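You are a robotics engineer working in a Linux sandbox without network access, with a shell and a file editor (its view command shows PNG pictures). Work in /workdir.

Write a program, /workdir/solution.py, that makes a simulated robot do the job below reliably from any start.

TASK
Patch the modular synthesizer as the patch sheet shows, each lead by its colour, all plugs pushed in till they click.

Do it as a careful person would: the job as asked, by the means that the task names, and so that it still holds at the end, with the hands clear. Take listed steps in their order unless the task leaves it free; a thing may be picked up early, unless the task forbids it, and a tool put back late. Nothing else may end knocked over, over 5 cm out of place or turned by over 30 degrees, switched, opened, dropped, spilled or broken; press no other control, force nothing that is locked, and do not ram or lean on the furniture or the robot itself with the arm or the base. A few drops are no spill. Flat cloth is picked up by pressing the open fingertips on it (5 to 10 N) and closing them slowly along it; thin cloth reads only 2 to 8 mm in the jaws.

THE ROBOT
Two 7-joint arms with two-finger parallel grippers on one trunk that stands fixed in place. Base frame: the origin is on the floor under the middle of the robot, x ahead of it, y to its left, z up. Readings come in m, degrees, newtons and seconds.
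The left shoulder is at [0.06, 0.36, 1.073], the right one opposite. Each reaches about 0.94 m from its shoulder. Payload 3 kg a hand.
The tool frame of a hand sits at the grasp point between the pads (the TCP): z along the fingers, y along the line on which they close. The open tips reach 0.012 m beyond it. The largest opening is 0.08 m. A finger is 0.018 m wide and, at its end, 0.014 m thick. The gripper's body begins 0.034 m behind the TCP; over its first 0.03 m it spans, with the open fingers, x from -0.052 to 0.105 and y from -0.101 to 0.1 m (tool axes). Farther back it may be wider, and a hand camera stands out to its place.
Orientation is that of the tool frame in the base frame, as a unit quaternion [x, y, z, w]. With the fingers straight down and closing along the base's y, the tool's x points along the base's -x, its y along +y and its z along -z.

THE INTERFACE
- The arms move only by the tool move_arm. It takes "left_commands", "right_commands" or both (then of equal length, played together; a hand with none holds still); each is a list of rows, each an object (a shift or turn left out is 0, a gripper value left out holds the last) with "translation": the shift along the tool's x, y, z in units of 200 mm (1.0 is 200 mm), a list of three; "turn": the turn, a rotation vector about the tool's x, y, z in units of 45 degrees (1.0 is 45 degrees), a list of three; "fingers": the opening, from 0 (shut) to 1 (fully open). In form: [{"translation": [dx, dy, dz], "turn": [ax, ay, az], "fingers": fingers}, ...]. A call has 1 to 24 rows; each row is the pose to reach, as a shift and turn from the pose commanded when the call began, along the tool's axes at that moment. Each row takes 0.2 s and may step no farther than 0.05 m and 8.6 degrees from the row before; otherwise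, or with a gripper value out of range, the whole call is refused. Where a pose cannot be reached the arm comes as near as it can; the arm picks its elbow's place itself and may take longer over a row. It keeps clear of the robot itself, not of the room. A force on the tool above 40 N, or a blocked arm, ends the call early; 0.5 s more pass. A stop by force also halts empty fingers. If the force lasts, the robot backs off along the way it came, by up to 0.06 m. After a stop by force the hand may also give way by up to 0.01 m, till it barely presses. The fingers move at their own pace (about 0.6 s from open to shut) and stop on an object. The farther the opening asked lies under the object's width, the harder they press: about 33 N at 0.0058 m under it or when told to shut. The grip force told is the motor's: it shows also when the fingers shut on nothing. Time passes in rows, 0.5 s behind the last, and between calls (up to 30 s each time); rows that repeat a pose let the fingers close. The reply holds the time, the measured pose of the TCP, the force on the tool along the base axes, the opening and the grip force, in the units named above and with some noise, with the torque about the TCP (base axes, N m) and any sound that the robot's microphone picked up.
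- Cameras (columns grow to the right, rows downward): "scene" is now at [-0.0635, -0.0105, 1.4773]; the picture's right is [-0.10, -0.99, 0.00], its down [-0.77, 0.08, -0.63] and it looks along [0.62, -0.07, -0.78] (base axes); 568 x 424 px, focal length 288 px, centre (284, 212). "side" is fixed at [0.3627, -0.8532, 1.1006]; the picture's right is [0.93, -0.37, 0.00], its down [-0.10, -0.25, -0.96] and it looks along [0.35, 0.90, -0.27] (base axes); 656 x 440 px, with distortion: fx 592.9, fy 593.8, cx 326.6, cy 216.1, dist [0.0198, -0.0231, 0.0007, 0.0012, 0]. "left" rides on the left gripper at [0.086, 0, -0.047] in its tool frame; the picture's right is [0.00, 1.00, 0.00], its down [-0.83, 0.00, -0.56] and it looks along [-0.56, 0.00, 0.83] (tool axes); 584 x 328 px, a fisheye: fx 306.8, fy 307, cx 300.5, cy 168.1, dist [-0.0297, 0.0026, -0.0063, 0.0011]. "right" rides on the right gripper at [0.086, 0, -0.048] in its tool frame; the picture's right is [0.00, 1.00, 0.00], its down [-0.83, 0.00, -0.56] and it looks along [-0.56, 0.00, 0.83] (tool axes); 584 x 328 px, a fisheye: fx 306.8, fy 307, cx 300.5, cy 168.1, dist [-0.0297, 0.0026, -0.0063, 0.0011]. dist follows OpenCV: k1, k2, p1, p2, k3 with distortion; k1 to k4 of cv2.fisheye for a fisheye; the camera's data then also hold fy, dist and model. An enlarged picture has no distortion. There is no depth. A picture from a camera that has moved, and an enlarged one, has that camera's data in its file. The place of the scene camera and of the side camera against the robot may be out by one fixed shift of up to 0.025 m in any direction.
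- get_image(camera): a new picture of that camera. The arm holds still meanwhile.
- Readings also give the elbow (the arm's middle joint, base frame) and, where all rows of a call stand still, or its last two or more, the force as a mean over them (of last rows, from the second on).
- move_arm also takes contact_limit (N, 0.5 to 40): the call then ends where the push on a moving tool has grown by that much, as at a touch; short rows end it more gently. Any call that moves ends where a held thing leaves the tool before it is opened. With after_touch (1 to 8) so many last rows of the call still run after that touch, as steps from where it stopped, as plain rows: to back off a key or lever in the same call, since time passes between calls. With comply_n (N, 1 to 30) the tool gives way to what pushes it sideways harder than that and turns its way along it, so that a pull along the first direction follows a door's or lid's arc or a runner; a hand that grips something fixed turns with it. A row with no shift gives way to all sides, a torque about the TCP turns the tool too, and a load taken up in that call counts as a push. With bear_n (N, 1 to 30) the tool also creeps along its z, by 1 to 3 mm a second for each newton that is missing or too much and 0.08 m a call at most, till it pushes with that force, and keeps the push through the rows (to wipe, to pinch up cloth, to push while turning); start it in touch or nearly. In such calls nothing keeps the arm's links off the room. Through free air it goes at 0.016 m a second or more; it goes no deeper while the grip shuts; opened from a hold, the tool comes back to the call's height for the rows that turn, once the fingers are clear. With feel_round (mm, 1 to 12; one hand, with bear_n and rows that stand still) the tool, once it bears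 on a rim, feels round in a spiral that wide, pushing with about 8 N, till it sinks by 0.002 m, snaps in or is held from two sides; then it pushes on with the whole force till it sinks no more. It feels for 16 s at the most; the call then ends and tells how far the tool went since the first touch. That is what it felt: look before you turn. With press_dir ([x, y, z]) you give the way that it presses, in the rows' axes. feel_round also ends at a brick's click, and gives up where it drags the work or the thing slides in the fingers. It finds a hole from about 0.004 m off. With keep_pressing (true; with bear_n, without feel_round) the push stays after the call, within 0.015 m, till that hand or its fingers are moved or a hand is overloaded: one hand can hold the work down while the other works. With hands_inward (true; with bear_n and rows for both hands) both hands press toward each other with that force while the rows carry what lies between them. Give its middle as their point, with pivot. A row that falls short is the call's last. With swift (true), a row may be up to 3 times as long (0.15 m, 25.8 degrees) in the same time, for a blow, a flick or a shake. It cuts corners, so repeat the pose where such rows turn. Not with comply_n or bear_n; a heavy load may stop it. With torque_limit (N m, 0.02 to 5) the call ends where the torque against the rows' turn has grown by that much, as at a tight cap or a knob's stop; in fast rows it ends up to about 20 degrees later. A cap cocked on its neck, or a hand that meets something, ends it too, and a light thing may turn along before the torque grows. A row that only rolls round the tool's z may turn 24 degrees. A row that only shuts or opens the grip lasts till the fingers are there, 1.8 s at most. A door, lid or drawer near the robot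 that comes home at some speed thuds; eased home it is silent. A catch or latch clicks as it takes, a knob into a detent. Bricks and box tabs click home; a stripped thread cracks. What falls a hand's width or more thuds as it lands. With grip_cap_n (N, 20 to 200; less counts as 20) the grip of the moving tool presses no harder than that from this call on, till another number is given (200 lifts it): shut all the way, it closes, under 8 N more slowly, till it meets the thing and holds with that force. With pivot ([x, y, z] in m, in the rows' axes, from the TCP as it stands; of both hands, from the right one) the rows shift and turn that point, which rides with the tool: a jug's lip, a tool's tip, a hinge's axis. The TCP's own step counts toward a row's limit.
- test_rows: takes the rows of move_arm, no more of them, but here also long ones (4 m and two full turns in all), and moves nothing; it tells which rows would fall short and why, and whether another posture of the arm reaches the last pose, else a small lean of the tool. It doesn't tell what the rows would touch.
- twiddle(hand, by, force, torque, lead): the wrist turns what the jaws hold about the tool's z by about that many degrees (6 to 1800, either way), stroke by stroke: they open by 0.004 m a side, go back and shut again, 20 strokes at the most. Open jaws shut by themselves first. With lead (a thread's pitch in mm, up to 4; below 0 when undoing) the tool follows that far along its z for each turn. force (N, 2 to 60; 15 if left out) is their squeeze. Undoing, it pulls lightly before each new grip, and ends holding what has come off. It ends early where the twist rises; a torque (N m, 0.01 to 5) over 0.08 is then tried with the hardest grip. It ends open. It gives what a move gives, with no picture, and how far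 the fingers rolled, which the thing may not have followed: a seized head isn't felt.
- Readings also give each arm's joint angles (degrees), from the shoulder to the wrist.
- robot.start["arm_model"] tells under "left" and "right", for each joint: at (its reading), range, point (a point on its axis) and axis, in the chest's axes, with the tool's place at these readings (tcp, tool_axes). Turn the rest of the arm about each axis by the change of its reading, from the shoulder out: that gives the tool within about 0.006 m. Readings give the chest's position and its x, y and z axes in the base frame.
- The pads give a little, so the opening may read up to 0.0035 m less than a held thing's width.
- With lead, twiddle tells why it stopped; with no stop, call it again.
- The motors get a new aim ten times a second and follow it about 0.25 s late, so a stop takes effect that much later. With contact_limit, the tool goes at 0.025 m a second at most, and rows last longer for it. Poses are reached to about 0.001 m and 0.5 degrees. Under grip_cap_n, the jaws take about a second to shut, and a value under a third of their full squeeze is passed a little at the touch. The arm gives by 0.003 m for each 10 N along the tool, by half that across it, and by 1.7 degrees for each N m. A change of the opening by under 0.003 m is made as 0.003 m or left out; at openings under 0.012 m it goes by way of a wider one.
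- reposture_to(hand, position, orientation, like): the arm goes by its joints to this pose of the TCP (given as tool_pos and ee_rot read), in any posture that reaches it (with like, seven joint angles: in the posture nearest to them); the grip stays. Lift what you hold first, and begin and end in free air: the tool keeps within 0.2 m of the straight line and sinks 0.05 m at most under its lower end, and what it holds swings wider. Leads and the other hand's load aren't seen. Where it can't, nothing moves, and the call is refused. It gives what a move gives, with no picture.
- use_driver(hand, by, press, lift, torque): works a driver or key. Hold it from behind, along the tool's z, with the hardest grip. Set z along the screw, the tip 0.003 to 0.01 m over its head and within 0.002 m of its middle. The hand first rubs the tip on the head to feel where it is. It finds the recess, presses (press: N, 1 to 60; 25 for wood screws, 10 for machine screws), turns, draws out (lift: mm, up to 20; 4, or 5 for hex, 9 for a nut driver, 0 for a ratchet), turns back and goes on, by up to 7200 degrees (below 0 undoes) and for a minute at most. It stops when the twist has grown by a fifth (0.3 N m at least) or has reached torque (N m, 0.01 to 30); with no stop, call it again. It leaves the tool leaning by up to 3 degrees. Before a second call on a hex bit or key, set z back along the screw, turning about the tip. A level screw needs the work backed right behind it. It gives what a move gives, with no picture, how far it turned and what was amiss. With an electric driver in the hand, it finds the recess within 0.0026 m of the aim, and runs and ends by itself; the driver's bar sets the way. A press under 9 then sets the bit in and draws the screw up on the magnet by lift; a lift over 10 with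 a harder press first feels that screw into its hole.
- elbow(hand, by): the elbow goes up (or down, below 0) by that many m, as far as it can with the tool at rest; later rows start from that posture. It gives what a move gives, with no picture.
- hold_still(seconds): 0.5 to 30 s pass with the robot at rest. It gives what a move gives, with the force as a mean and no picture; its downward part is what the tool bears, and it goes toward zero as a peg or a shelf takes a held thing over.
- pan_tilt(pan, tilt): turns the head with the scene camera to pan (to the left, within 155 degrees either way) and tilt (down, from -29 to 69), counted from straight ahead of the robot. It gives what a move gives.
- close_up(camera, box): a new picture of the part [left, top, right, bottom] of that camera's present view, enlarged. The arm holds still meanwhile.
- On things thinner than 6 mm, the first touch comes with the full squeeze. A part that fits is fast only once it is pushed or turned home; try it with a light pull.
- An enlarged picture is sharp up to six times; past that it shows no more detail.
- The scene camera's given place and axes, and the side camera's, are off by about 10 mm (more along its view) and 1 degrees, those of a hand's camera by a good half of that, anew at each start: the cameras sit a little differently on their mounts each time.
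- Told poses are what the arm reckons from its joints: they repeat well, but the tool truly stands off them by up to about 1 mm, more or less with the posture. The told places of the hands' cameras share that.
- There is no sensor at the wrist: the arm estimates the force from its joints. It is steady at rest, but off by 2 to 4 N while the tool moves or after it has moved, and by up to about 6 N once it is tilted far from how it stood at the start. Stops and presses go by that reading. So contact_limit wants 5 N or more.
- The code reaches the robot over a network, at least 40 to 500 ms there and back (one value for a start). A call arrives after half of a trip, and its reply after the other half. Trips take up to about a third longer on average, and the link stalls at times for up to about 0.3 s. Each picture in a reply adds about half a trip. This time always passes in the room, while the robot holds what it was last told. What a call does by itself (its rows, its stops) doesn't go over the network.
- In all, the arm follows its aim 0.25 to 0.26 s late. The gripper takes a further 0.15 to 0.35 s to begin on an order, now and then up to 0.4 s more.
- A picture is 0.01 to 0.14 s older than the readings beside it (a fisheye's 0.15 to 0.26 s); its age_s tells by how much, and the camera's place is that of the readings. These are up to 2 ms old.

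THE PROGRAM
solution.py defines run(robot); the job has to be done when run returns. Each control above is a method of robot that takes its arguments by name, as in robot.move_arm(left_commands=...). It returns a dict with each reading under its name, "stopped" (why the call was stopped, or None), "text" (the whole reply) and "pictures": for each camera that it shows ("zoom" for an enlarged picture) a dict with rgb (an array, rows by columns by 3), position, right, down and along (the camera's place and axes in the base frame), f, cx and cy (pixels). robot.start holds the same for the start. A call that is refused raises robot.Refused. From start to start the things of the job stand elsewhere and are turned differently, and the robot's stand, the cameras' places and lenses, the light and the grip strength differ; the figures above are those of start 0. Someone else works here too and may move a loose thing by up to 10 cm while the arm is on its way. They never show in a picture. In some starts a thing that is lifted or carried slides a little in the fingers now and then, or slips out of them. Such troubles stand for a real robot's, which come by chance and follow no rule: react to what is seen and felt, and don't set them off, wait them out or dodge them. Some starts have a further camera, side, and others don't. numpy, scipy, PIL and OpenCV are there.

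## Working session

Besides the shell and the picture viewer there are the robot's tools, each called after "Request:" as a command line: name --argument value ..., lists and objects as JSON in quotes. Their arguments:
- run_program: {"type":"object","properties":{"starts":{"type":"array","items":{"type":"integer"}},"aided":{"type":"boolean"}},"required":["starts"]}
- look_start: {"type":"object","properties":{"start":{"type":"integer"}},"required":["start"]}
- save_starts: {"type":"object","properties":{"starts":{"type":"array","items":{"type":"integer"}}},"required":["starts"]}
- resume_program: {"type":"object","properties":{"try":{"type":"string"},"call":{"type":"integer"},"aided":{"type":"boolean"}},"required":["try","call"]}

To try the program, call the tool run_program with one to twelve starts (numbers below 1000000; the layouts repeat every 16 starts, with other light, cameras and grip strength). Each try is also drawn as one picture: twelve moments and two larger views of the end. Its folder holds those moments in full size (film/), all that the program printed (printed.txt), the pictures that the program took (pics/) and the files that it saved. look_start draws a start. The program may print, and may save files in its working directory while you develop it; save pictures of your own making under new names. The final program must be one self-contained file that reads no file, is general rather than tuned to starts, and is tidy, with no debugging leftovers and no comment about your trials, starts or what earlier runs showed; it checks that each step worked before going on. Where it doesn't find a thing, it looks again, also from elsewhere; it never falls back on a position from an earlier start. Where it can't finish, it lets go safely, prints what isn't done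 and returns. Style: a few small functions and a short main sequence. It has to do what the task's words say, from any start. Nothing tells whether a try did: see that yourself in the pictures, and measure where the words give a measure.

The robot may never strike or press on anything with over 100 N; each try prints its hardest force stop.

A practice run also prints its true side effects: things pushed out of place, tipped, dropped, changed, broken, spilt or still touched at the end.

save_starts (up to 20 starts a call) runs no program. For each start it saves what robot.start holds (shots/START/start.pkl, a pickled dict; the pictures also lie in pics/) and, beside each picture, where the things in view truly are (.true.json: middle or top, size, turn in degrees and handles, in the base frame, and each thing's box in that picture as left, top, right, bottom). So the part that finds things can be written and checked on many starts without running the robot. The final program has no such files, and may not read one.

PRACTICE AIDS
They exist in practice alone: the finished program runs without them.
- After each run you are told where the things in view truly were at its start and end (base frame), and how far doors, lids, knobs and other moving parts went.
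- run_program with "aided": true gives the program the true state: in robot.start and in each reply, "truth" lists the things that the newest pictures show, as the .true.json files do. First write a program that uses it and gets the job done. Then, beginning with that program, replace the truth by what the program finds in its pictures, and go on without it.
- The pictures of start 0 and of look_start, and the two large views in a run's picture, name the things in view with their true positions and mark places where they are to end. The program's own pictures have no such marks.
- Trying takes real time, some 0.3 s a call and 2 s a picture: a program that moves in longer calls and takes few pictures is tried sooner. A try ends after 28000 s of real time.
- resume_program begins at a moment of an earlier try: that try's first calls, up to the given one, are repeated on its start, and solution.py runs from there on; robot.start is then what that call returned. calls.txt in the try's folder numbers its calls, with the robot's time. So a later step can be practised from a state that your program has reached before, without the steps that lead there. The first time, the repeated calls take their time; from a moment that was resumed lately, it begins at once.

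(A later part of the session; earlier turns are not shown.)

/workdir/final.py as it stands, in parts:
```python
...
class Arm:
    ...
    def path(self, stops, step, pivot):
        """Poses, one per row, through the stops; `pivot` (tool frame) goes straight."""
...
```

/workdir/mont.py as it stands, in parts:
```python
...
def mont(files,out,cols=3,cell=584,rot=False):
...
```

Request:
run_program --starts '[151,152,154,155,5003,5015,5016,5018,5027,5030,5036,5041]'

```text
start 151: the program ran to its end; ended at 1302 s after 732 calls; force stops 0; side effects: none; picture: runs/043_start151/film.png
truly, at the start (base frame, m): yellow patch lead middle [0.712, 0.42, 0.743]; yellow plug middle [0.711, 0.324, 0.745], turned -54.0 degrees; yellow plug middle [0.669, 0.335, 0.745], turned -154.0 degrees; green patch lead middle [0.637, -0.227, 0.743]; green plug middle [0.586, -0.143, 0.745], turned 140.0 degrees; green plug middle [0.63, -0.146, 0.745], turned 76.0 degrees; red patch lead middle [0.9, 0.435, 0.743]; red plug middle [0.899, 0.339, 0.745], turned -154.0 degrees; red plug middle [0.856, 0.35, 0.745], turned -153.0 degrees; blue patch lead middle [0.569, 0.292, 0.743]; blue plug middle [0.628, 0.217, 0.745], turned -115.0 degrees; blue plug middle [0.588, 0.198, 0.745], turned -15.0 degrees; orange patch lead middle [0.573, -0.318, 0.743]; orange plug middle [0.576, -0.222, 0.745], turned 125.0 degrees; orange plug middle [0.618, -0.233, 0.745], turned 3.0 degrees; purple patch lead middle [0.603, 0.001, 0.743]
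truly, at the end (base frame, m): yellow patch lead middle [0.8, 0.128, 0.825]; yellow plug middle [0.756, 0.088, 0.804], turned 77.0 degrees; yellow plug middle [0.745, 0.171, 0.804], turned -18.0 degrees; green patch lead middle [0.771, 0.039, 0.846]; green plug middle [0.737, -0.043, 0.804], turned 34.0 degrees; green plug middle [0.72, 0.083, 0.804], turned -22.0 degrees; red patch lead middle [0.8, 0.082, 0.82]; red plug middle [0.762, 0.045, 0.804], turned 19.0 degrees; red plug middle [0.75, 0.136, 0.804], turned -10.0 degrees; blue patch lead middle [0.756, 0.135, 0.843]; blue plug middle [0.726, 0.041, 0.804], turned 72.0 degrees; blue plug middle [0.703, 0.214, 0.804], turned -18.0 degrees; orange patch lead middle [0.813, -0.028, 0.864]; orange plug middle [0.766, 0.01, 0.804], turned -166.0 degrees; orange plug middle [0.779, -0.086, 0.804], turned 29.0 degrees; purple patch lead middle [0.782, -0.036, 0.819]
All plugs are in.

start 152: the program ran to its end; ended at 3066 s after 2172 calls; force stops 0; side effects: none; picture: runs/043_start152/film.png
truly, at the start (base frame, m): yellow patch lead middle [0.706, 0.427, 0.744]; yellow plug middle [0.705, 0.332, 0.746], turned 56.0 degrees; yellow plug middle [0.662, 0.341, 0.745], turned -32.0 degrees; green patch lead middle [0.661, -0.267, 0.743]; green plug middle [0.674, -0.172, 0.745], turned 19.0 degrees; green plug middle [0.715, -0.188, 0.745], turned 118.0 degrees; red patch lead middle [0.777, 0.518, 0.743]; red plug middle [0.807, 0.427, 0.745], turned -136.0 degrees; red plug middle [0.763, 0.423, 0.745], turned -135.0 degrees; blue patch lead middle [0.715, 0.347, 0.743]; blue plug middle [0.702, 0.251, 0.745], turned -57.0 degrees; blue plug middle [0.662, 0.27, 0.745],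 turned -60.0 degrees; orange patch lead middle [0.546, -0.239, 0.743]; orange plug middle [0.557, -0.143, 0.745], turned 120.0 degrees; orange plug middle [0.598, -0.158, 0.745], turned 20.0 degrees; purple patch lead middle [0.613, 0.071, 0.743]
truly, at the end (base frame, m): yellow patch lead middle [0.823, 0.216, 0.87]; yellow plug middle [0.798, 0.153, 0.804], turned 168.0 degrees; yellow plug middle [0.799, 0.237, 0.804], turned 23.0 degrees; green patch lead middle [0.757, 0.067, 0.824]; green plug middle [0.762, 0.154, 0.804], turned 118.0 degrees; green plug middle [0.761, 0.027, 0.804], turned -29.0 degrees; red patch lead middle [0.842, 0.144, 0.82]; red plug middle [0.798, 0.11, 0.804], turned 32.0 degrees; red plug middle [0.799, 0.201, 0.804], turned -22.0 degrees; blue patch lead middle [0.801, 0.202, 0.844]; blue plug middle [0.762, 0.111, 0.804], turned 98.0 degrees; blue plug middle [0.763, 0.286, 0.804], turned -23.0 degrees; orange patch lead middle [0.784, -0.002, 0.814]; orange plug middle [0.798, 0.074, 0.803], turned -13.0 degrees; orange plug middle [0.797, -0.022, 0.804], turned -27.0 degrees; purple patch lead middle [0.828, -0.002, 0.824]
Not done: pink to MAIN IN

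start 154: the program ran to its end; ended at 1267 s after 765 calls; force stops 0; side effects: none; picture: runs/043_start154/film.png
truly, at the start (base frame, m): yellow patch lead middle [0.698, 0.441, 0.743]; yellow plug middle [0.732, 0.351, 0.745], turned -33.0 degrees; yellow plug middle [0.688, 0.345, 0.745], turned -133.0 degrees; green patch lead middle [0.663, -0.174, 0.743]; green plug middle [0.609, -0.093, 0.745], turned 56.0 degrees; green plug middle [0.651, -0.08, 0.745], turned 160.0 degrees; red patch lead middle [0.766, 0.469, 0.743]; red plug middle [0.821, 0.391, 0.745], turned -118.0 degrees; red plug middle [0.78, 0.374, 0.745], turned -118.0 degrees; blue patch lead middle [0.509, 0.408, 0.742]; blue plug middle [0.582, 0.348, 0.745], turned 27.0 degrees; blue plug middle [0.547, 0.321, 0.745], turned 27.0 degrees; orange patch lead middle [0.631, -0.295, 0.743]; orange plug middle [0.597, -0.205, 0.745], turned 148.0 degrees; orange plug middle [0.64, -0.199, 0.745], turned 48.0 degrees; purple patch lead middle [0.569, -0.01, 0.743]
truly, at the end (base frame, m): yellow patch lead middle [0.819, 0.159, 0.839]; yellow plug middle [0.77, 0.134, 0.804], turned 4.0 degrees; yellow plug middle [0.769, 0.218, 0.803], turned -25.0 degrees; green patch lead middle [0.735, 0.042, 0.822]; green plug middle [0.735, 0.007, 0.804], turned -25.0 degrees; green plug middle [0.734, 0.133, 0.804], turned 180.0 degrees; red patch lead middle [0.812, 0.136, 0.832]; red plug middle [0.77, 0.091, 0.804], turned 150.0 degrees; red plug middle [0.769, 0.182, 0.804], turned 25.0 degrees; blue patch lead middle [0.773, 0.178, 0.847]; blue plug middle [0.733, 0.266, 0.804], turned -24.0 degrees; blue plug middle [0.734, 0.091, 0.803], turned -175.0 degrees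; orange patch lead middle [0.815, 0.012, 0.85]; orange plug middle [0.771, 0.055, 0.804], turned -177.0 degrees; orange plug middle [0.771, -0.041, 0.803], turned 17.0 degrees; purple patch lead middle [0.799, -0.037, 0.822]
All plugs are in.

start 155: the program ran to its end; ended at 1341 s after 824 calls; force stops 0; side effects: none; picture: runs/043_start155/film.png
truly, at the start (base frame, m): yellow patch lead middle [0.759, 0.367, 0.744]; yellow plug middle [0.724, 0.277, 0.745], turned -43.0 degrees; yellow plug middle [0.688, 0.304, 0.746], turned -37.0 degrees; green patch lead middle [0.74, -0.416, 0.756]; green plug middle [0.668, -0.356, 0.745], turned 45.0 degrees; green plug middle [0.706, -0.329, 0.747], turned 19.0 degrees; red patch lead middle [0.765, 0.366, 0.745]; red plug middle [0.836, 0.308, 0.745], turned -52.0 degrees; red plug middle [0.809, 0.278, 0.746], turned 124.0 degrees; blue patch lead middle [0.535, 0.268, 0.743]; blue plug middle [0.576, 0.181, 0.745], turned -128.0 degrees; blue plug middle [0.533, 0.172, 0.745], turned -28.0 degrees; orange patch lead middle [0.545, -0.251, 0.743]; orange plug middle [0.555, -0.156, 0.745], turned 121.0 degrees; orange plug middle [0.596, -0.17, 0.745], turned 113.0 degrees; purple patch lead middle [0.599, -0.106, 0.743]
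truly, at the end (base frame, m): yellow patch lead middle [0.795, 0.068, 0.828]; yellow plug middle [0.75, 0.122, 0.804], turned -114.0 degrees; yellow plug middle [0.752, 0.038, 0.803], turned -133.0 degrees; green patch lead middle [0.764, -0.025, 0.857]; green plug middle [0.717, 0.037, 0.803], turned 117.0 degrees; green plug middle [0.72, -0.09, 0.804], turned 29.0 degrees; red patch lead middle [0.789, 0.061, 0.858]; red plug middle [0.754, -0.005, 0.804], turned -153.0 degrees; red plug middle [0.751, 0.086, 0.804], turned 26.0 degrees; blue patch lead middle [0.753, 0.08, 0.85]; blue plug middle [0.713, 0.169, 0.804], turned -25.0 degrees; blue plug middle [0.718, -0.006, 0.804], turned -177.0 degrees; orange patch lead middle [0.797, -0.077, 0.827]; orange plug middle [0.758, -0.137, 0.804], turned -18.0 degrees; orange plug middle [0.755, -0.041, 0.803], turned 177.0 degrees; purple patch lead middle [0.77, -0.087, 0.821]
All plugs are in.

start 5003: the program ran to its end; ended at 1392 s after 849 calls; force stops 0; side effects: none; picture: runs/043_start5003/film.png
truly, at the start (base frame, m): yellow patch lead middle [0.759, 0.367, 0.744]; yellow plug middle [0.724, 0.277, 0.745], turned -43.0 degrees; yellow plug middle [0.688, 0.304, 0.746], turned -37.0 degrees; green patch lead middle [0.74, -0.416, 0.756]; green plug middle [0.668, -0.356, 0.745], turned 45.0 degrees; green plug middle [0.706, -0.329, 0.747], turned 19.0 degrees; red patch lead middle [0.765, 0.366, 0.745]; red plug middle [0.836, 0.308, 0.745], turned -52.0 degrees; red plug middle [0.809, 0.278, 0.746], turned 124.0 degrees; blue patch lead middle [0.535, 0.268, 0.743]; blue plug middle [0.576, 0.181, 0.745], turned -128.0 degrees; blue plug middle [0.533, 0.172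, 0.745], turned -28.0 degrees; orange patch lead middle [0.545, -0.251, 0.743]; orange plug middle [0.555, -0.156, 0.745], turned 121.0 degrees; orange plug middle [0.596, -0.17, 0.745], turned 113.0 degrees; purple patch lead middle [0.599, -0.106, 0.743]
truly, at the end (base frame, m): yellow patch lead middle [0.735, 0.083, 0.831]; yellow plug middle [0.752, 0.038, 0.804], turned -171.0 degrees; yellow plug middle [0.75, 0.122, 0.804], turned -115.0 degrees; green patch lead middle [0.767, -0.023, 0.848]; green plug middle [0.717, 0.037, 0.804], turned 154.0 degrees; green plug middle [0.72, -0.09, 0.804], turned 30.0 degrees; red patch lead middle [0.804, 0.034, 0.838]; red plug middle [0.754, -0.005, 0.804], turned 12.0 degrees; red plug middle [0.751, 0.086, 0.804], turned -22.0 degrees; blue patch lead middle [0.754, 0.081, 0.844]; blue plug middle [0.713, 0.169, 0.804], turned -22.0 degrees; blue plug middle [0.718, -0.006, 0.804], turned -174.0 degrees; orange patch lead middle [0.799, -0.079, 0.835]; orange plug middle [0.758, -0.137, 0.804], turned -21.0 degrees; orange plug middle [0.755, -0.041, 0.803], turned 173.0 degrees; purple patch lead middle [0.784, -0.098, 0.82]
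All plugs are in.

start 5015: the program ran to its end; ended at 1329 s after 790 calls; force stops 0; side effects: none; picture: runs/043_start5015/film.png
truly, at the start (base frame, m): yellow patch lead middle [0.712, 0.42, 0.743]; yellow plug middle [0.711, 0.324, 0.745], turned -54.0 degrees; yellow plug middle [0.669, 0.335, 0.745], turned -154.0 degrees; green patch lead middle [0.637, -0.227, 0.743]; green plug middle [0.586, -0.143, 0.745], turned 140.0 degrees; green plug middle [0.63, -0.146, 0.745], turned 76.0 degrees; red patch lead middle [0.9, 0.435, 0.743]; red plug middle [0.899, 0.339, 0.745], turned -154.0 degrees; red plug middle [0.856, 0.35, 0.745], turned -153.0 degrees; blue patch lead middle [0.569, 0.292, 0.743]; blue plug middle [0.628, 0.217, 0.745], turned -115.0 degrees; blue plug middle [0.588, 0.198, 0.745], turned -15.0 degrees; orange patch lead middle [0.573, -0.318, 0.743]; orange plug middle [0.576, -0.222, 0.745], turned 125.0 degrees; orange plug middle [0.618, -0.233, 0.745], turned 3.0 degrees; purple patch lead middle [0.603, 0.001, 0.743]
truly, at the end (base frame, m): yellow patch lead middle [0.793, 0.133, 0.842]; yellow plug middle [0.756, 0.088, 0.804], turned -170.0 degrees; yellow plug middle [0.745, 0.171, 0.804], turned 31.0 degrees; green patch lead middle [0.771, 0.038, 0.853]; green plug middle [0.737, -0.043, 0.803], turned 35.0 degrees; green plug middle [0.72, 0.083, 0.803], turned 28.0 degrees; red patch lead middle [0.801, 0.081, 0.821]; red plug middle [0.762, 0.045, 0.803], turned 12.0 degrees; red plug middle [0.75, 0.136, 0.804], turned -16.0 degrees; blue patch lead middle [0.755, 0.133, 0.845]; blue plug middle [0.726, 0.041, 0.804], turned 96.0 degrees; blue plug middle [0.703, 0.214, 0.803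], turned -18.0 degrees; orange patch lead middle [0.811, -0.022, 0.821]; orange plug middle [0.766, 0.01, 0.803], turned -175.0 degrees; orange plug middle [0.779, -0.086, 0.804], turned 28.0 degrees; purple patch lead middle [0.802, -0.048, 0.819]
All plugs are in.

start 5016: the program ran to its end; ended at 1205 s after 764 calls; force stops 0; side effects: none; picture: runs/043_start5016/film.png
truly, at the start (base frame, m): yellow patch lead middle [0.706, 0.427, 0.744]; yellow plug middle [0.705, 0.332, 0.746], turned 56.0 degrees; yellow plug middle [0.662, 0.341, 0.745], turned -32.0 degrees; green patch lead middle [0.661, -0.267, 0.743]; green plug middle [0.674, -0.172, 0.745], turned 19.0 degrees; green plug middle [0.715, -0.188, 0.745], turned 118.0 degrees; red patch lead middle [0.777, 0.518, 0.743]; red plug middle [0.807, 0.427, 0.745], turned -136.0 degrees; red plug middle [0.763, 0.423, 0.745], turned -135.0 degrees; blue patch lead middle [0.715, 0.347, 0.743]; blue plug middle [0.702, 0.251, 0.745], turned -57.0 degrees; blue plug middle [0.662, 0.27, 0.745], turned -60.0 degrees; orange patch lead middle [0.546, -0.239, 0.743]; orange plug middle [0.557, -0.143, 0.745], turned 120.0 degrees; orange plug middle [0.598, -0.158, 0.745], turned 20.0 degrees; purple patch lead middle [0.613, 0.071, 0.743]
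truly, at the end (base frame, m): yellow patch lead middle [0.812, 0.219, 0.872]; yellow plug middle [0.798, 0.153, 0.804], turned 153.0 degrees; yellow plug middle [0.799, 0.237, 0.804], turned 24.0 degrees; green patch lead middle [0.762, 0.073, 0.824]; green plug middle [0.762, 0.154, 0.804], turned 146.0 degrees; green plug middle [0.762, 0.027, 0.804], turned -27.0 degrees; red patch lead middle [0.841, 0.142, 0.819]; red plug middle [0.798, 0.11, 0.804], turned 7.0 degrees; red plug middle [0.799, 0.201, 0.804], turned -23.0 degrees; blue patch lead middle [0.8, 0.202, 0.845]; blue plug middle [0.762, 0.111, 0.804], turned 94.0 degrees; blue plug middle [0.763, 0.286, 0.804], turned -19.0 degrees; orange patch lead middle [0.795, -0.01, 0.818]; orange plug middle [0.798, 0.074, 0.804], turned -3.0 degrees; orange plug middle [0.797, -0.022, 0.803], turned -27.0 degrees; purple patch lead middle [0.823, -0.021, 0.828]
All plugs are in.

start 5018: the program ran to its end; ended at 1354 s after 811 calls; force stops 0; side effects: none; picture: runs/043_start5018/film.png
truly, at the start (base frame, m): yellow patch lead middle [0.698, 0.441, 0.743]; yellow plug middle [0.732, 0.351, 0.745], turned -33.0 degrees; yellow plug middle [0.688, 0.345, 0.745], turned -133.0 degrees; green patch lead middle [0.663, -0.174, 0.743]; green plug middle [0.609, -0.093, 0.745], turned 56.0 degrees; green plug middle [0.651, -0.08, 0.745], turned 160.0 degrees; red patch lead middle [0.766, 0.469, 0.743]; red plug middle [0.821, 0.391, 0.745], turned -118.0 degrees; red plug middle [0.78, 0.374, 0.745], turned -118.0 degrees; blue patch lead middle [0.509, 0.408, 0.742]; blue plug middle [0.582, 0.348, 0.745], turned 27.0 degrees; blue plug middle [0.547, 0.321, 0.745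], turned 27.0 degrees; orange patch lead middle [0.631, -0.295, 0.743]; orange plug middle [0.597, -0.205, 0.745], turned 148.0 degrees; orange plug middle [0.64, -0.199, 0.745], turned 48.0 degrees; purple patch lead middle [0.569, -0.01, 0.743]
truly, at the end (base frame, m): yellow patch lead middle [0.812, 0.158, 0.825]; yellow plug middle [0.77, 0.134, 0.804], turned 51.0 degrees; yellow plug middle [0.769, 0.218, 0.804], turned -29.0 degrees; green patch lead middle [0.729, 0.044, 0.82]; green plug middle [0.735, 0.007, 0.804], turned -25.0 degrees; green plug middle [0.734, 0.134, 0.804], turned -179.0 degrees; red patch lead middle [0.809, 0.15, 0.857]; red plug middle [0.77, 0.091, 0.804], turned -158.0 degrees; red plug middle [0.77, 0.182, 0.804], turned 24.0 degrees; blue patch lead middle [0.772, 0.174, 0.842]; blue plug middle [0.733, 0.266, 0.804], turned -24.0 degrees; blue plug middle [0.734, 0.091, 0.804], turned 157.0 degrees; orange patch lead middle [0.815, 0.011, 0.85]; orange plug middle [0.771, 0.055, 0.804], turned -176.0 degrees; orange plug middle [0.771, -0.041, 0.804], turned 17.0 degrees; purple patch lead middle [0.802, -0.033, 0.829]
All plugs are in.

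start 5027: the program ran to its end; ended at 1270 s after 730 calls; force stops 0; side effects: none; picture: runs/043_start5027/film.png
truly, at the start (base frame, m): yellow patch lead middle [0.638, 0.265, 0.743]; yellow plug middle [0.63, 0.172, 0.745], turned -49.0 degrees; yellow plug middle [0.587, 0.182, 0.745], turned -156.0 degrees; green patch lead middle [0.613, -0.315, 0.743]; green plug middle [0.611, -0.218, 0.745], turned 28.0 degrees; green plug middle [0.654, -0.228, 0.745], turned 128.0 degrees; red patch lead middle [0.787, 0.37, 0.743]; red plug middle [0.791, 0.275, 0.745], turned -151.0 degrees; red plug middle [0.748, 0.283, 0.745], turned -151.0 degrees; blue patch lead middle [0.629, 0.36, 0.743]; blue plug middle [0.606, 0.267, 0.745], turned -68.0 degrees; blue plug middle [0.567, 0.288, 0.745], turned -68.0 degrees; orange patch lead middle [0.673, -0.414, 0.743]; orange plug middle [0.647, -0.322, 0.745], turned 142.0 degrees; orange plug middle [0.691, -0.32, 0.745], turned 43.0 degrees; purple patch lead middle [0.526, -0.023, 0.743]
truly, at the end (base frame, m): yellow patch lead middle [0.807, 0.092, 0.844]; yellow plug middle [0.76, 0.053, 0.804], turned -154.0 degrees; yellow plug middle [0.763, 0.137, 0.804], turned 22.0 degrees; green patch lead middle [0.769, -0.009, 0.848]; green plug middle [0.724, 0.055, 0.803], turned 115.0 degrees; green plug middle [0.72, -0.072, 0.804], turned 22.0 degrees; red patch lead middle [0.802, 0.04, 0.82]; red plug middle [0.758, 0.01, 0.804], turned 6.0 degrees; red plug middle [0.761, 0.101, 0.804], turned -28.0 degrees; blue patch lead middle [0.764, 0.098, 0.849]; blue plug middle [0.728, 0.187, 0.804], turned -28.0 degrees; blue plug middle [0.723, 0.012, 0.804], turned -175.0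 degrees; orange patch lead middle [0.796, -0.063, 0.821]; orange plug middle [0.757, -0.025, 0.804], turned 179.0 degrees; orange plug middle [0.754, -0.122, 0.804], turned 18.0 degrees; purple patch lead middle [0.784, -0.088, 0.819]
All plugs are in.

start 5030: the program ran to its end; ended at 1437 s after 888 calls; force stops 0; side effects: none; picture: runs/043_start5030/film.png
truly, at the start (base frame, m): yellow patch lead middle [0.686, 0.356, 0.743]; yellow plug middle [0.734, 0.273, 0.745], turned -23.0 degrees; yellow plug middle [0.692, 0.261, 0.745], turned -123.0 degrees; green patch lead middle [0.738, -0.486, 0.756]; green plug middle [0.686, -0.406, 0.746], turned 27.0 degrees; green plug middle [0.734, -0.394, 0.747], turned 5.0 degrees; red patch lead middle [0.901, 0.316, 0.743]; red plug middle [0.885, 0.222, 0.745], turned -163.0 degrees; red plug middle [0.844, 0.239, 0.745], turned -163.0 degrees; blue patch lead middle [0.597, 0.281, 0.743]; blue plug middle [0.651, 0.202, 0.745], turned -119.0 degrees; blue plug middle [0.609, 0.186, 0.745], turned -19.0 degrees; orange patch lead middle [0.621, -0.338, 0.743]; orange plug middle [0.591, -0.247, 0.745], turned 50.0 degrees; orange plug middle [0.635, -0.243, 0.745], turned 45.0 degrees; purple patch lead middle [0.59, -0.177, 0.743]
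truly, at the end (base frame, m): yellow patch lead middle [0.789, 0.033, 0.819]; yellow plug middle [0.778, -0.012, 0.804], turned 59.0 degrees; yellow plug middle [0.783, 0.072, 0.804], turned -26.0 degrees; green patch lead middle [0.735, -0.094, 0.823]; green plug middle [0.742, -0.009, 0.804], turned -4.0 degrees; green plug middle [0.735, -0.136, 0.804], turned -175.0 degrees; red patch lead middle [0.83, -0.018, 0.845]; red plug middle [0.776, -0.054, 0.804], turned 10.0 degrees; red plug middle [0.781, 0.037, 0.803], turned -22.0 degrees; blue patch lead middle [0.78, 0.033, 0.858]; blue plug middle [0.75, 0.123, 0.804], turned -28.0 degrees; blue plug middle [0.74, -0.052, 0.803], turned 180.0 degrees; orange patch lead middle [0.815, -0.137, 0.839]; orange plug middle [0.768, -0.186, 0.804], turned -26.0 degrees; orange plug middle [0.773, -0.09, 0.804], turned 153.0 degrees; purple patch lead middle [0.745, -0.151, 0.819]
All plugs are in.

start 5036: the program ran to its end; ended at 1303 s after 782 calls; force stops 0; side effects: none; picture: runs/043_start5036/film.png
truly, at the start (base frame, m): yellow patch lead middle [0.745, 0.433, 0.744]; yellow plug middle [0.734, 0.339, 0.746], turned 41.0 degrees; yellow plug middle [0.693, 0.35, 0.745], turned -41.0 degrees; green patch lead middle [0.721, -0.383, 0.744]; green plug middle [0.701, -0.289, 0.746], turned -130.0 degrees; green plug middle [0.744, -0.29, 0.745], turned 170.0 degrees; red patch lead middle [0.79, 0.461, 0.744]; red plug middle [0.818, 0.364, 0.745], turned -165.0 degrees; red plug middle [0.778, 0.372, 0.745], turned -159.0 degrees; blue patch lead middle [0.603, 0.395, 0.743]; blue plug middle [0.624, 0.302, 0.745], turned -141.0 degrees; blue plug middle [0.58, 0.302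, 0.745], turned -41.0 degrees; orange patch lead middle [0.689, -0.373, 0.743]; orange plug middle [0.612, -0.316, 0.745], turned 177.0 degrees; orange plug middle [0.645, -0.287, 0.745], turned -178.0 degrees; purple patch lead middle [0.596, 0.013, 0.743]
truly, at the end (base frame, m): yellow patch lead middle [0.812, 0.12, 0.826]; yellow plug middle [0.781, 0.188, 0.804], turned 146.0 degrees; yellow plug middle [0.771, 0.104, 0.804], turned -161.0 degrees; green patch lead middle [0.774, 0.04, 0.858]; green plug middle [0.721, -0.018, 0.804], turned -132.0 degrees; green plug middle [0.736, 0.109, 0.804], turned -68.0 degrees; red patch lead middle [0.816, 0.102, 0.842]; red plug middle [0.767, 0.062, 0.804], turned -170.0 degrees; red plug middle [0.778, 0.152, 0.804], turned 17.0 degrees; blue patch lead middle [0.78, 0.146, 0.846]; blue plug middle [0.751, 0.24, 0.804], turned -32.0 degrees; blue plug middle [0.731, 0.066, 0.804], turned 173.0 degrees; orange patch lead middle [0.803, -0.018, 0.828]; orange plug middle [0.762, 0.026, 0.803], turned -9.0 degrees; orange plug middle [0.751, -0.069, 0.804], turned -29.0 degrees; purple patch lead middle [0.754, -0.026, 0.817]
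All plugs are in.

start 5041: the program ran to its end; ended at 1249 s after 767 calls; force stops 0; side effects: none; picture: runs/043_start5041/film.png
truly, at the start (base frame, m): yellow patch lead middle [0.651, 0.321, 0.743]; yellow plug middle [0.636, 0.226, 0.745], turned -63.0 degrees; yellow plug middle [0.595, 0.243, 0.745], turned -162.0 degrees; green patch lead middle [0.644, -0.185, 0.745]; green plug middle [0.572, -0.116, 0.745], turned 180.0 degrees; green plug middle [0.614, -0.103, 0.745], turned 161.0 degrees; red patch lead middle [0.888, 0.413, 0.743]; red plug middle [0.866, 0.32, 0.745], turned -167.0 degrees; red plug middle [0.827, 0.34, 0.745], turned -167.0 degrees; blue patch lead middle [0.588, 0.455, 0.743]; blue plug middle [0.609, 0.362, 0.745], turned -141.0 degrees; blue plug middle [0.565, 0.362, 0.745], turned -41.0 degrees; orange patch lead middle [0.582, -0.303, 0.743]; orange plug middle [0.61, -0.211, 0.745], turned 110.0 degrees; orange plug middle [0.648, -0.233, 0.745], turned -8.0 degrees; purple patch lead middle [0.651, 0.054, 0.743]
truly, at the end (base frame, m): yellow patch lead middle [0.823, 0.126, 0.845]; yellow plug middle [0.776, 0.089, 0.804], turned -158.0 degrees; yellow plug middle [0.781, 0.173, 0.804], turned 21.0 degrees; green patch lead middle [0.784, 0.032, 0.857]; green plug middle [0.732, -0.035, 0.804], turned 22.0 degrees; green plug middle [0.74, 0.091, 0.804], turned -19.0 degrees; red patch lead middle [0.819, 0.076, 0.821]; red plug middle [0.773, 0.046, 0.804], turned 21.0 degrees; red plug middle [0.779, 0.137, 0.804], turned -23.0 degrees; blue patch lead middle [0.781, 0.132, 0.851]; blue plug middle [0.748, 0.223, 0.804], turned -30.0 degrees; blue plug middle [0.738, 0.049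, 0.804], turned 177.0 degrees; orange patch lead middle [0.812, -0.035, 0.863]; orange plug middle [0.771, 0.01, 0.804], turned -179.0 degrees; orange plug middle [0.765, -0.086, 0.804], turned 19.0 degrees; purple patch lead middle [0.782, -0.041, 0.819]
All plugs are in.
```

View /workdir/runs/043_start152/film.png

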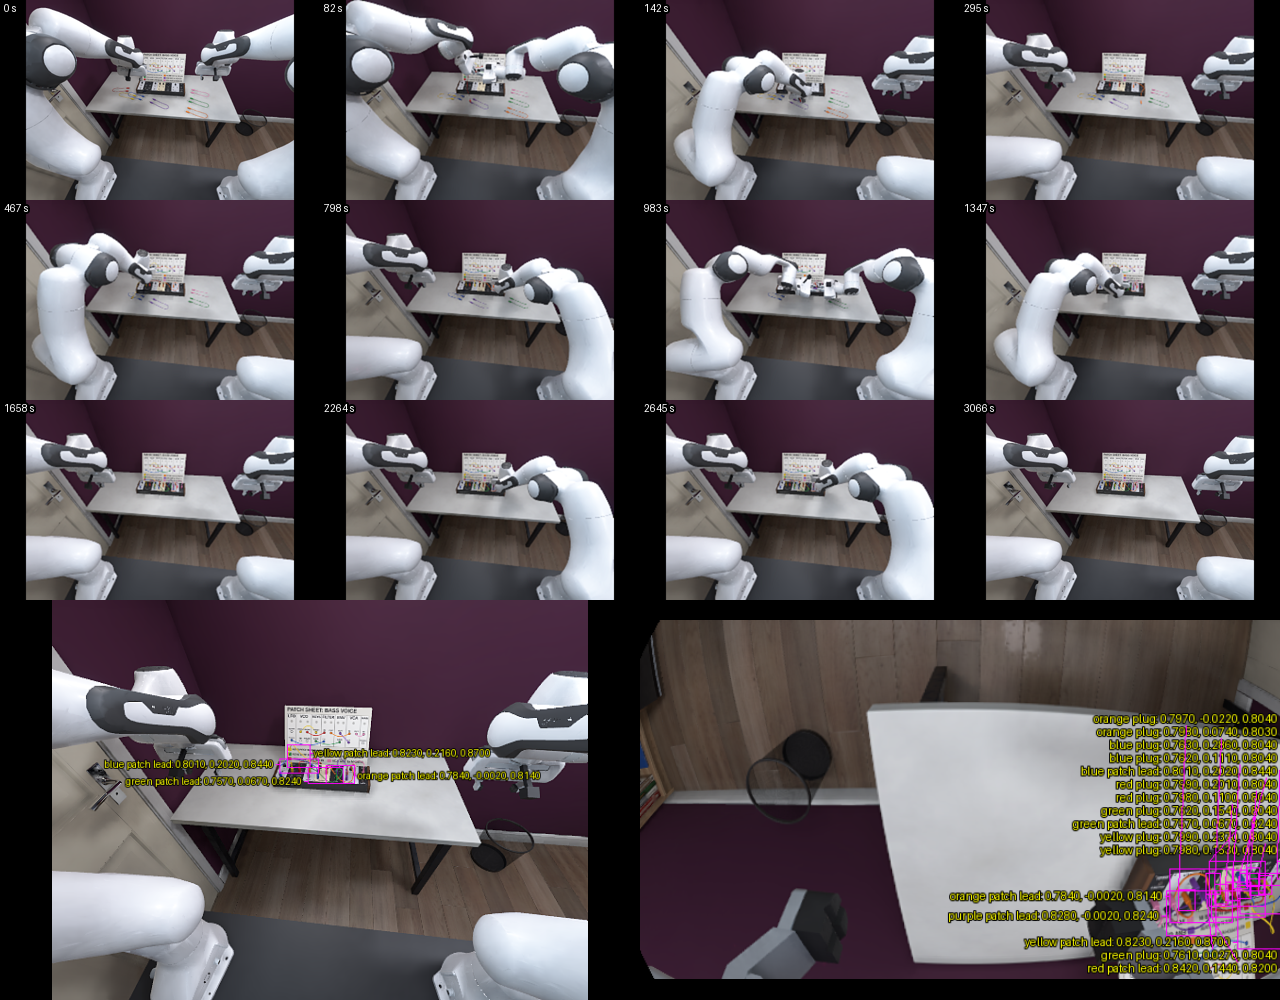

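```bash
cd /workdir && cat mk.sh && ls p && ls *.py *.sh && ls runs/043_start152/film && ls runs/043_start152/pics | wc -l && awk '{print $4}' runs/043_start152/calls.txt | sort | uniq -c
```

```text
cd /workdir; cat p/a_base.py p/a_vis.py p/a_wplug.py p/b_arm.py p/c_job.py p/dbg.py "$@" > solution.py; python3 -m py_compile solution.py; date
a_base.py
a_vis.py
a_wplug.py
b_arm.py
c_job.py
dbg.py
ba0.py
blk.sh
dev.py
dm.py
dv.py
e.py
e1.py
e10.py
e11.py
e2.py
e3.py
e4.py
e5.py
e6.py
e7.py
e8.py
e9.py
ed.py
f_new.py
f_old.py
fin.py
final.py
fp.py
ft.py
fv.py
gp.py
hq.py
hv.py
jq.py
kin.py
last.py
lg.sh
lib0.py
lib1.py
lo.py
mk.sh
mont.py
one.py
pt.py
r.py
rs.py
rs2.py
rv.py
sd.py
side0.py
sol_keep.py
solution.py
sp.py
sp2.py
sp3.py
sv.py
sv2.py
sv3.py
t1.py
t10.py
t11.py
t12.py
t13.py
t134.py
t14.py
t15.py
t16.py
t2.py
t3.py
t4.py
t5.py
t6.py
t7.py
t8.py
t9.py
tr.sh
x.py
00_0s.png
01_82s.png
02_142s.png
03_295s.png
04_467s.png
05_798s.png
06_983s.png
07_1347s.png
08_1658s.png
09_2264s.png
10_2645s.png
11_3066s.png
1336
    644 close_up
     20 get_image
   1375 move_arm
    105 reposture_to
     28 test_rows
```

```bash
cd /workdir && cat mont.py; cat fin.py; cat p/dbg.py; cat x.py; cat sv.py | head -30; ls runs/043_start152/pics | grep png | sort -n | awk 'NR%12==0' | tr '\n' ' '; grep -n get_image runs/043_start152/calls.txt | tr '\n' ';'
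```

```text
import sys,cv2,numpy as np,glob
def mont(files,out,cols=3,cell=584,rot=False):
    ims=[]
    for f in files:
        a=cv2.imread(f)
        if rot: a=np.ascontiguousarray(a[::-1,::-1])
        s=cell/a.shape[1]
        a=cv2.resize(a,None,fx=s,fy=s,interpolation=cv2.INTER_AREA if s<1 else cv2.INTER_CUBIC)[:,:cell]
        cv2.putText(a,f.split('/')[-1][:-4],(4,16),0,0.5,(0,255,255),1)
        ims.append(a)
    rows=[]
    for i in range(0,len(ims),cols):
        r=ims[i:i+cols]; h=max(a.shape[0] for a in r)
        r=[np.pad(a,((0,h-a.shape[0]),(0,cell-a.shape[1]),(0,0))) for a in r]
        r+= [np.zeros((h,cell,3),np.uint8)]*(cols-len(r))
        rows.append(np.hstack(r))
    cv2.imwrite(out,np.vstack(rows))
if __name__=='__main__':
    run=glob.glob('runs/%s*'%sys.argv[1])[0]; cols=int(sys.argv[2]); cell=int(sys.argv[3])
    fs=[]
    for a in sys.argv[4:]:
        if '-' in a:
            lo,hi=map(int,a.split('-'))
            for i in range(lo,hi+1): fs+=sorted(glob.glob(run+'/pics/%03d_*.png'%i))
        else: fs+=sorted(glob.glob(run+'/pics/%03d_*.png'%int(a)))
    mont(fs,'v/m.png',cols,cell)
import re
s=''.join(open(f'p/{n}.py').read() for n in ('a_base','a_vis','a_wplug','b_arm','c_job'))
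out=[]
for l in s.split('\n'):
    if re.match(r'\s*(log|show|dump|_save|peek|snapshot|keep)\(',l) or l.strip()=='plug.out = out': continue
    out.append(l)
s='\n'.join(out).replace('start(robot)','Bench(robot)').replace('if not RESUME: survey','survey')
s=s.replace('plug, quality = fit_held(views, colour, held, min(hand.width, hand.thickness), pin_shows)\n    return plug','return fit_held(views, colour, held, min(hand.width, hand.thickness), pin_shows)[0]')
s=s.replace('except OutOfReach as trouble:','except OutOfReach:')
open('final.py','w').write(s.rstrip()+'\n')


_log=open('log.txt','w')
def log(*a):
    print(*a,file=_log,flush=True)
def _brief(r, n):
    extra=[l for l in r['text'].split('\n') if not l.startswith(('left_','right_','chest','head','time','left joints','right joints'))]
    return '%s t=%.1f at %s F %s w %s q %s el %s %s'%(n,r['time'],r[n+'_tool_pos'],r[n+'_contact_force'],r[n+'_width'],np.round(r[n+'_joint angles']).astype(int).tolist(),np.round(r[n+'_elbow'],2).tolist(),extra or '')
_follow=Arm.follow
def _f(self,*a,**k):
    ok=_follow(self,*a,**k); log('   ','ok ' if ok else 'BAD',_brief(self.reply,self.name),np.round(self.angles).tolist()); return ok
Arm.follow=_f
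_send=Arm.send
def _s(self,rows,**k):
    ok=_send(self,rows,**k)
    if 'translation' not in rows[0]: log('   ','ok ' if ok else 'BAD',_brief(self.reply,self.name),'grip' if 'fingers' in rows[0] else 'revolve')
    return ok
Arm.send=_s
_bench=[]
np.set_printoptions(precision=4,suppress=True,linewidth=200)
LIMIT=7
PEEK=()
_count=[0]
def _save(kind,im):
    _count[0]+=1
    cv2.imwrite('d%03d_%s.jpg'%(_count[0],kind),np.uint8(np.clip(im,0,1)*255)[...,::-1])
def overlay(views,plug):
    ims=[]
    for i,view in enumerate(views):
        im=view.rgb.copy(); pts,n,parts=outline(view,plug,7)
        for q in view.project(plug(pts))+i*plug.out*view.data['f']/view.pose.local(plug.origin)[2]:
            cv2.circle(im,(int(round(q[0]*16)),int(round(q[1]*16))),14,(0,1,1),-1,cv2.LINE_8,4)
        ims.append(cv2.resize(im,(480,480),interpolation=cv2.INTER_AREA))
    return np.hstack(ims)
def dump(kind,views,*rest):
    import pickle
    plain=lambda o:(o.origin,o.axes) if isinstance(o,Pose) else o
    pickle.dump(([(np.uint8(np.clip(v.rgb,0,1)*255),plain(v.pose),{k:x for k,x in v.data.items() if k!='rgb'}) for v in views],[plain(r) for r in rest]),open('k%03d_%s.pkl'%(_count[0]+1,kind),'wb'))
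def show(kind,views,plug,*info):
    _save(kind+'2'*(len(views)>1),overlay(views,plug))
    log('show',_count[0],kind,*[np.round(i,4 if np.ndim(i)==0 and i<0.02 else 3 if np.max(np.abs(i))<2 else 1) for i in info])
def _scene(bench,kind,centre,hw,hh):
    r=bench.hands[0].robot
    v=View.of(r.start['pictures']['scene']); q=v.project(bench.panel(centre)); s=v.data['f']/288
    box=[max(0,int(q[0]-hw*s)),max(0,int(q[1]-hh*s)),int(q[0]+hw*s),int(q[1]+hh*s)]
    _save(kind,r.close_up(camera='scene',box=box)['pictures']['zoom']['rgb']/255); log('scene',_count[0],kind)
def peek(bench,kind,force=False):
    if force or kind in PEEK:
        _scene(bench or _bench[0],kind,[0.19,-0.1,0.06],130,90)
def snapshot(bench):
    for h in bench.hands: h.park()
    _scene(bench,'snap',[0.19,-0.06,0],115,65)
RESUME=None
def keep(bench):
    _bench[:]=[bench]
    P=lambda p:(p.origin.tolist(),p.axes.tolist())
    log('state',repr(dict(panel=P(bench.panel),sheet=P(bench.sheet),patch=bench.patch,seated=bench.plugged,
        hands=[(h.mount.tolist(),np.ravel(h.gains).tolist(),[m.tolist() for m in h.misses]) for h in bench.hands])))
def start(robot):
    if not RESUME:
        return Bench(robot)
    pics={n:robot.get_image(camera=n)['pictures'][n] for n in ('left','right','scene')}
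    robot.start.update(robot.hold_still(seconds=0.5)); robot.start['pictures']=pics
    bench=Bench(robot); bench.panel=Pose(*RESUME['panel']); bench.sheet=Pose(*RESUME['sheet']); bench.patch=RESUME['patch']; bench.plugged={k:0 if isinstance(v,str) else v for k,v in RESUME['seated'].items()}
    for h,(m,g,mi) in zip(bench.hands,RESUME['hands']):
        h.mount=np.array(m); h.gains=np.array(g); h.misses=[np.array(x) for x in mi]
    return bench
Arm.force=property(lambda self:np.array(self.reply[self.name+'_contact_force']))
LIMIT=7
# replay the survey of runs offline:  sv.py RUN...
import sys,glob,json,cv2,numpy as np,importlib.util,os
spec=importlib.util.spec_from_file_location('S',os.environ.get('SOL','final.py')); S=importlib.util.module_from_spec(spec); spec.loader.exec_module(S)
np.set_printoptions(precision=4,suppress=True,linewidth=200)
def load(f):
    d=json.load(open(f[:-4]+'.json')); d['rgb']=cv2.imread(f)[...,::-1].copy(); return d
def rounds(run):
    fs=sorted(glob.glob(f'runs/{run}/pics/*.png'),key=lambda f:int(os.path.basename(f).split('_')[0])); fs=[f for f in fs if '/000_' not in f]
    kind=lambda f:f.split('_')[-1][:-4]; gains=[1,1]; i=0
    while i+4<len(fs) and [kind(f) for f in fs[i:i+5]]==['left','left','right','right','left'] and kind(fs[i+5])=='zoom':
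        found=[]
        for h in (0,1):
            gains[h]=gains[h]*S.white_balance(S.View.of(load(fs[i+2*h]),gains[h]))
            found.append(S.find_panel(S.View.of(load(fs[i+2*h+1]),gains[h])))
        i+=4; pics=[]; sheets=[]
        for h,n in enumerate(('left','right')):
            assert kind(fs[i])==n
            sheets.append(S.View.of(load(fs[i]),gains[h])); i+=1
            while i<len(fs) and kind(fs[i])=='zoom': pics.append((h,S.View.of(load(fs[i]),gains[h]))); i+=1
        yield found,pics,sheets
if __name__=='__main__':
  for run in sys.argv[1:]:
    for found,pics,sheets in rounds(run):
        score,panel=max(found,key=lambda t:t[0])
        mounts,pose,counts,errors=S.calibrate(pics,panel)
        print(run,[round(f[0],2) for f in found],panel.origin,round(panel.heading,1),'->',pose.origin,round(pose.heading,1),counts,np.percentile(np.abs(errors),[50,85,100]),mounts.ravel())
        for v,m in zip(sheets,mounts):
            sh,patch=S.read_sheet(v.mounted(m),pose); print('   sheet',pose.local(sh.origin),bool(patch))
017_zoom.png 071_zoom.png 131_zoom.png 187_zoom.png 251_zoom.png 307_zoom.png 359_zoom.png 412_zoom.png 471_zoom.png 511_zoom.png 544_zoom.png 577_zoom.png 609_zoom.png 656_zoom.png 711_zoom.png 765_zoom.png 826_zoom.png 870_zoom.png 926_zoom.png 960_zoom.png 1009_zoom.png 1042_zoom.png 1078_zoom.png 1124_zoom.png 1156_zoom.png 1202_zoom.png 1241_zoom.png 1277_zoom.png 1310_zoom.png 1342_zoom.png 1375_zoom.png 1407_zoom.png 1443_zoom.png 1480_zoom.png 1515_zoom.png 1547_zoom.png 1579_zoom.png 1612_zoom.png 1646_zoom.png 1682_zoom.png 1719_zoom.png 1755_zoom.png 1787_zoom.png 1820_zoom.png 1855_zoom.png 1883_zoom.png 1920_zoom.png 1953_zoom.png 1989_zoom.png 2024_zoom.png 2058_zoom.png 2102_zoom.png 2136_zoom.png 2176_zoom.png 2212_zoom.png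 2:2 1.5 s get_image;3:3 1.6 s get_image;5:5 3.5 s get_image;6:6 3.6 s get_image;9:9 7.2 s get_image;21:21 25.1 s get_image;34:34 50.3 s get_image;84:84 131.8 s get_image;133:133 208.2 s get_image;183:183 289.2 s get_image;245:245 390.4 s get_image;293:293 471.0 s get_image;343:343 548.9 s get_image;393:393 629.1 s get_image;571:571 858.9 s get_image;624:624 948.8 s get_image;678:678 1030.5 s get_image;729:729 1116.9 s get_image;780:780 1198.2 s get_image;824:824 1274.5 s get_image;
```

```bash
cd /workdir && python3 - <<'E'
import glob,os,cv2,json,numpy as np
from mont import mont
fs=sorted(glob.glob('runs/043_start152/pics/*.png'),key=lambda f:int(os.path.basename(f).split('_')[0]))
n=lambda f:int(os.path.basename(f).split('_')[0])
print([os.path.basename(f) for f in fs if 'zoom' not in f])
sel=[f for f in fs if 395<=n(f)<=600]
print(len(sel))
mont(sel[::3],'v/m.png',8,200,True)
E
```

```text
['000_scene.png', '000_left.png', '000_right.png', '000_side.png', '002_right.png', '003_right.png', '005_left.png', '006_left.png', '010_left.png', '025_right.png', '041_left.png', '102_left.png', '158_right.png', '214_right.png', '281_left.png', '333_left.png', '385_right.png', '438_right.png', '622_right.png', '677_right.png', '732_right.png', '785_left.png', '837_left.png', '882_left.png']
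62
```

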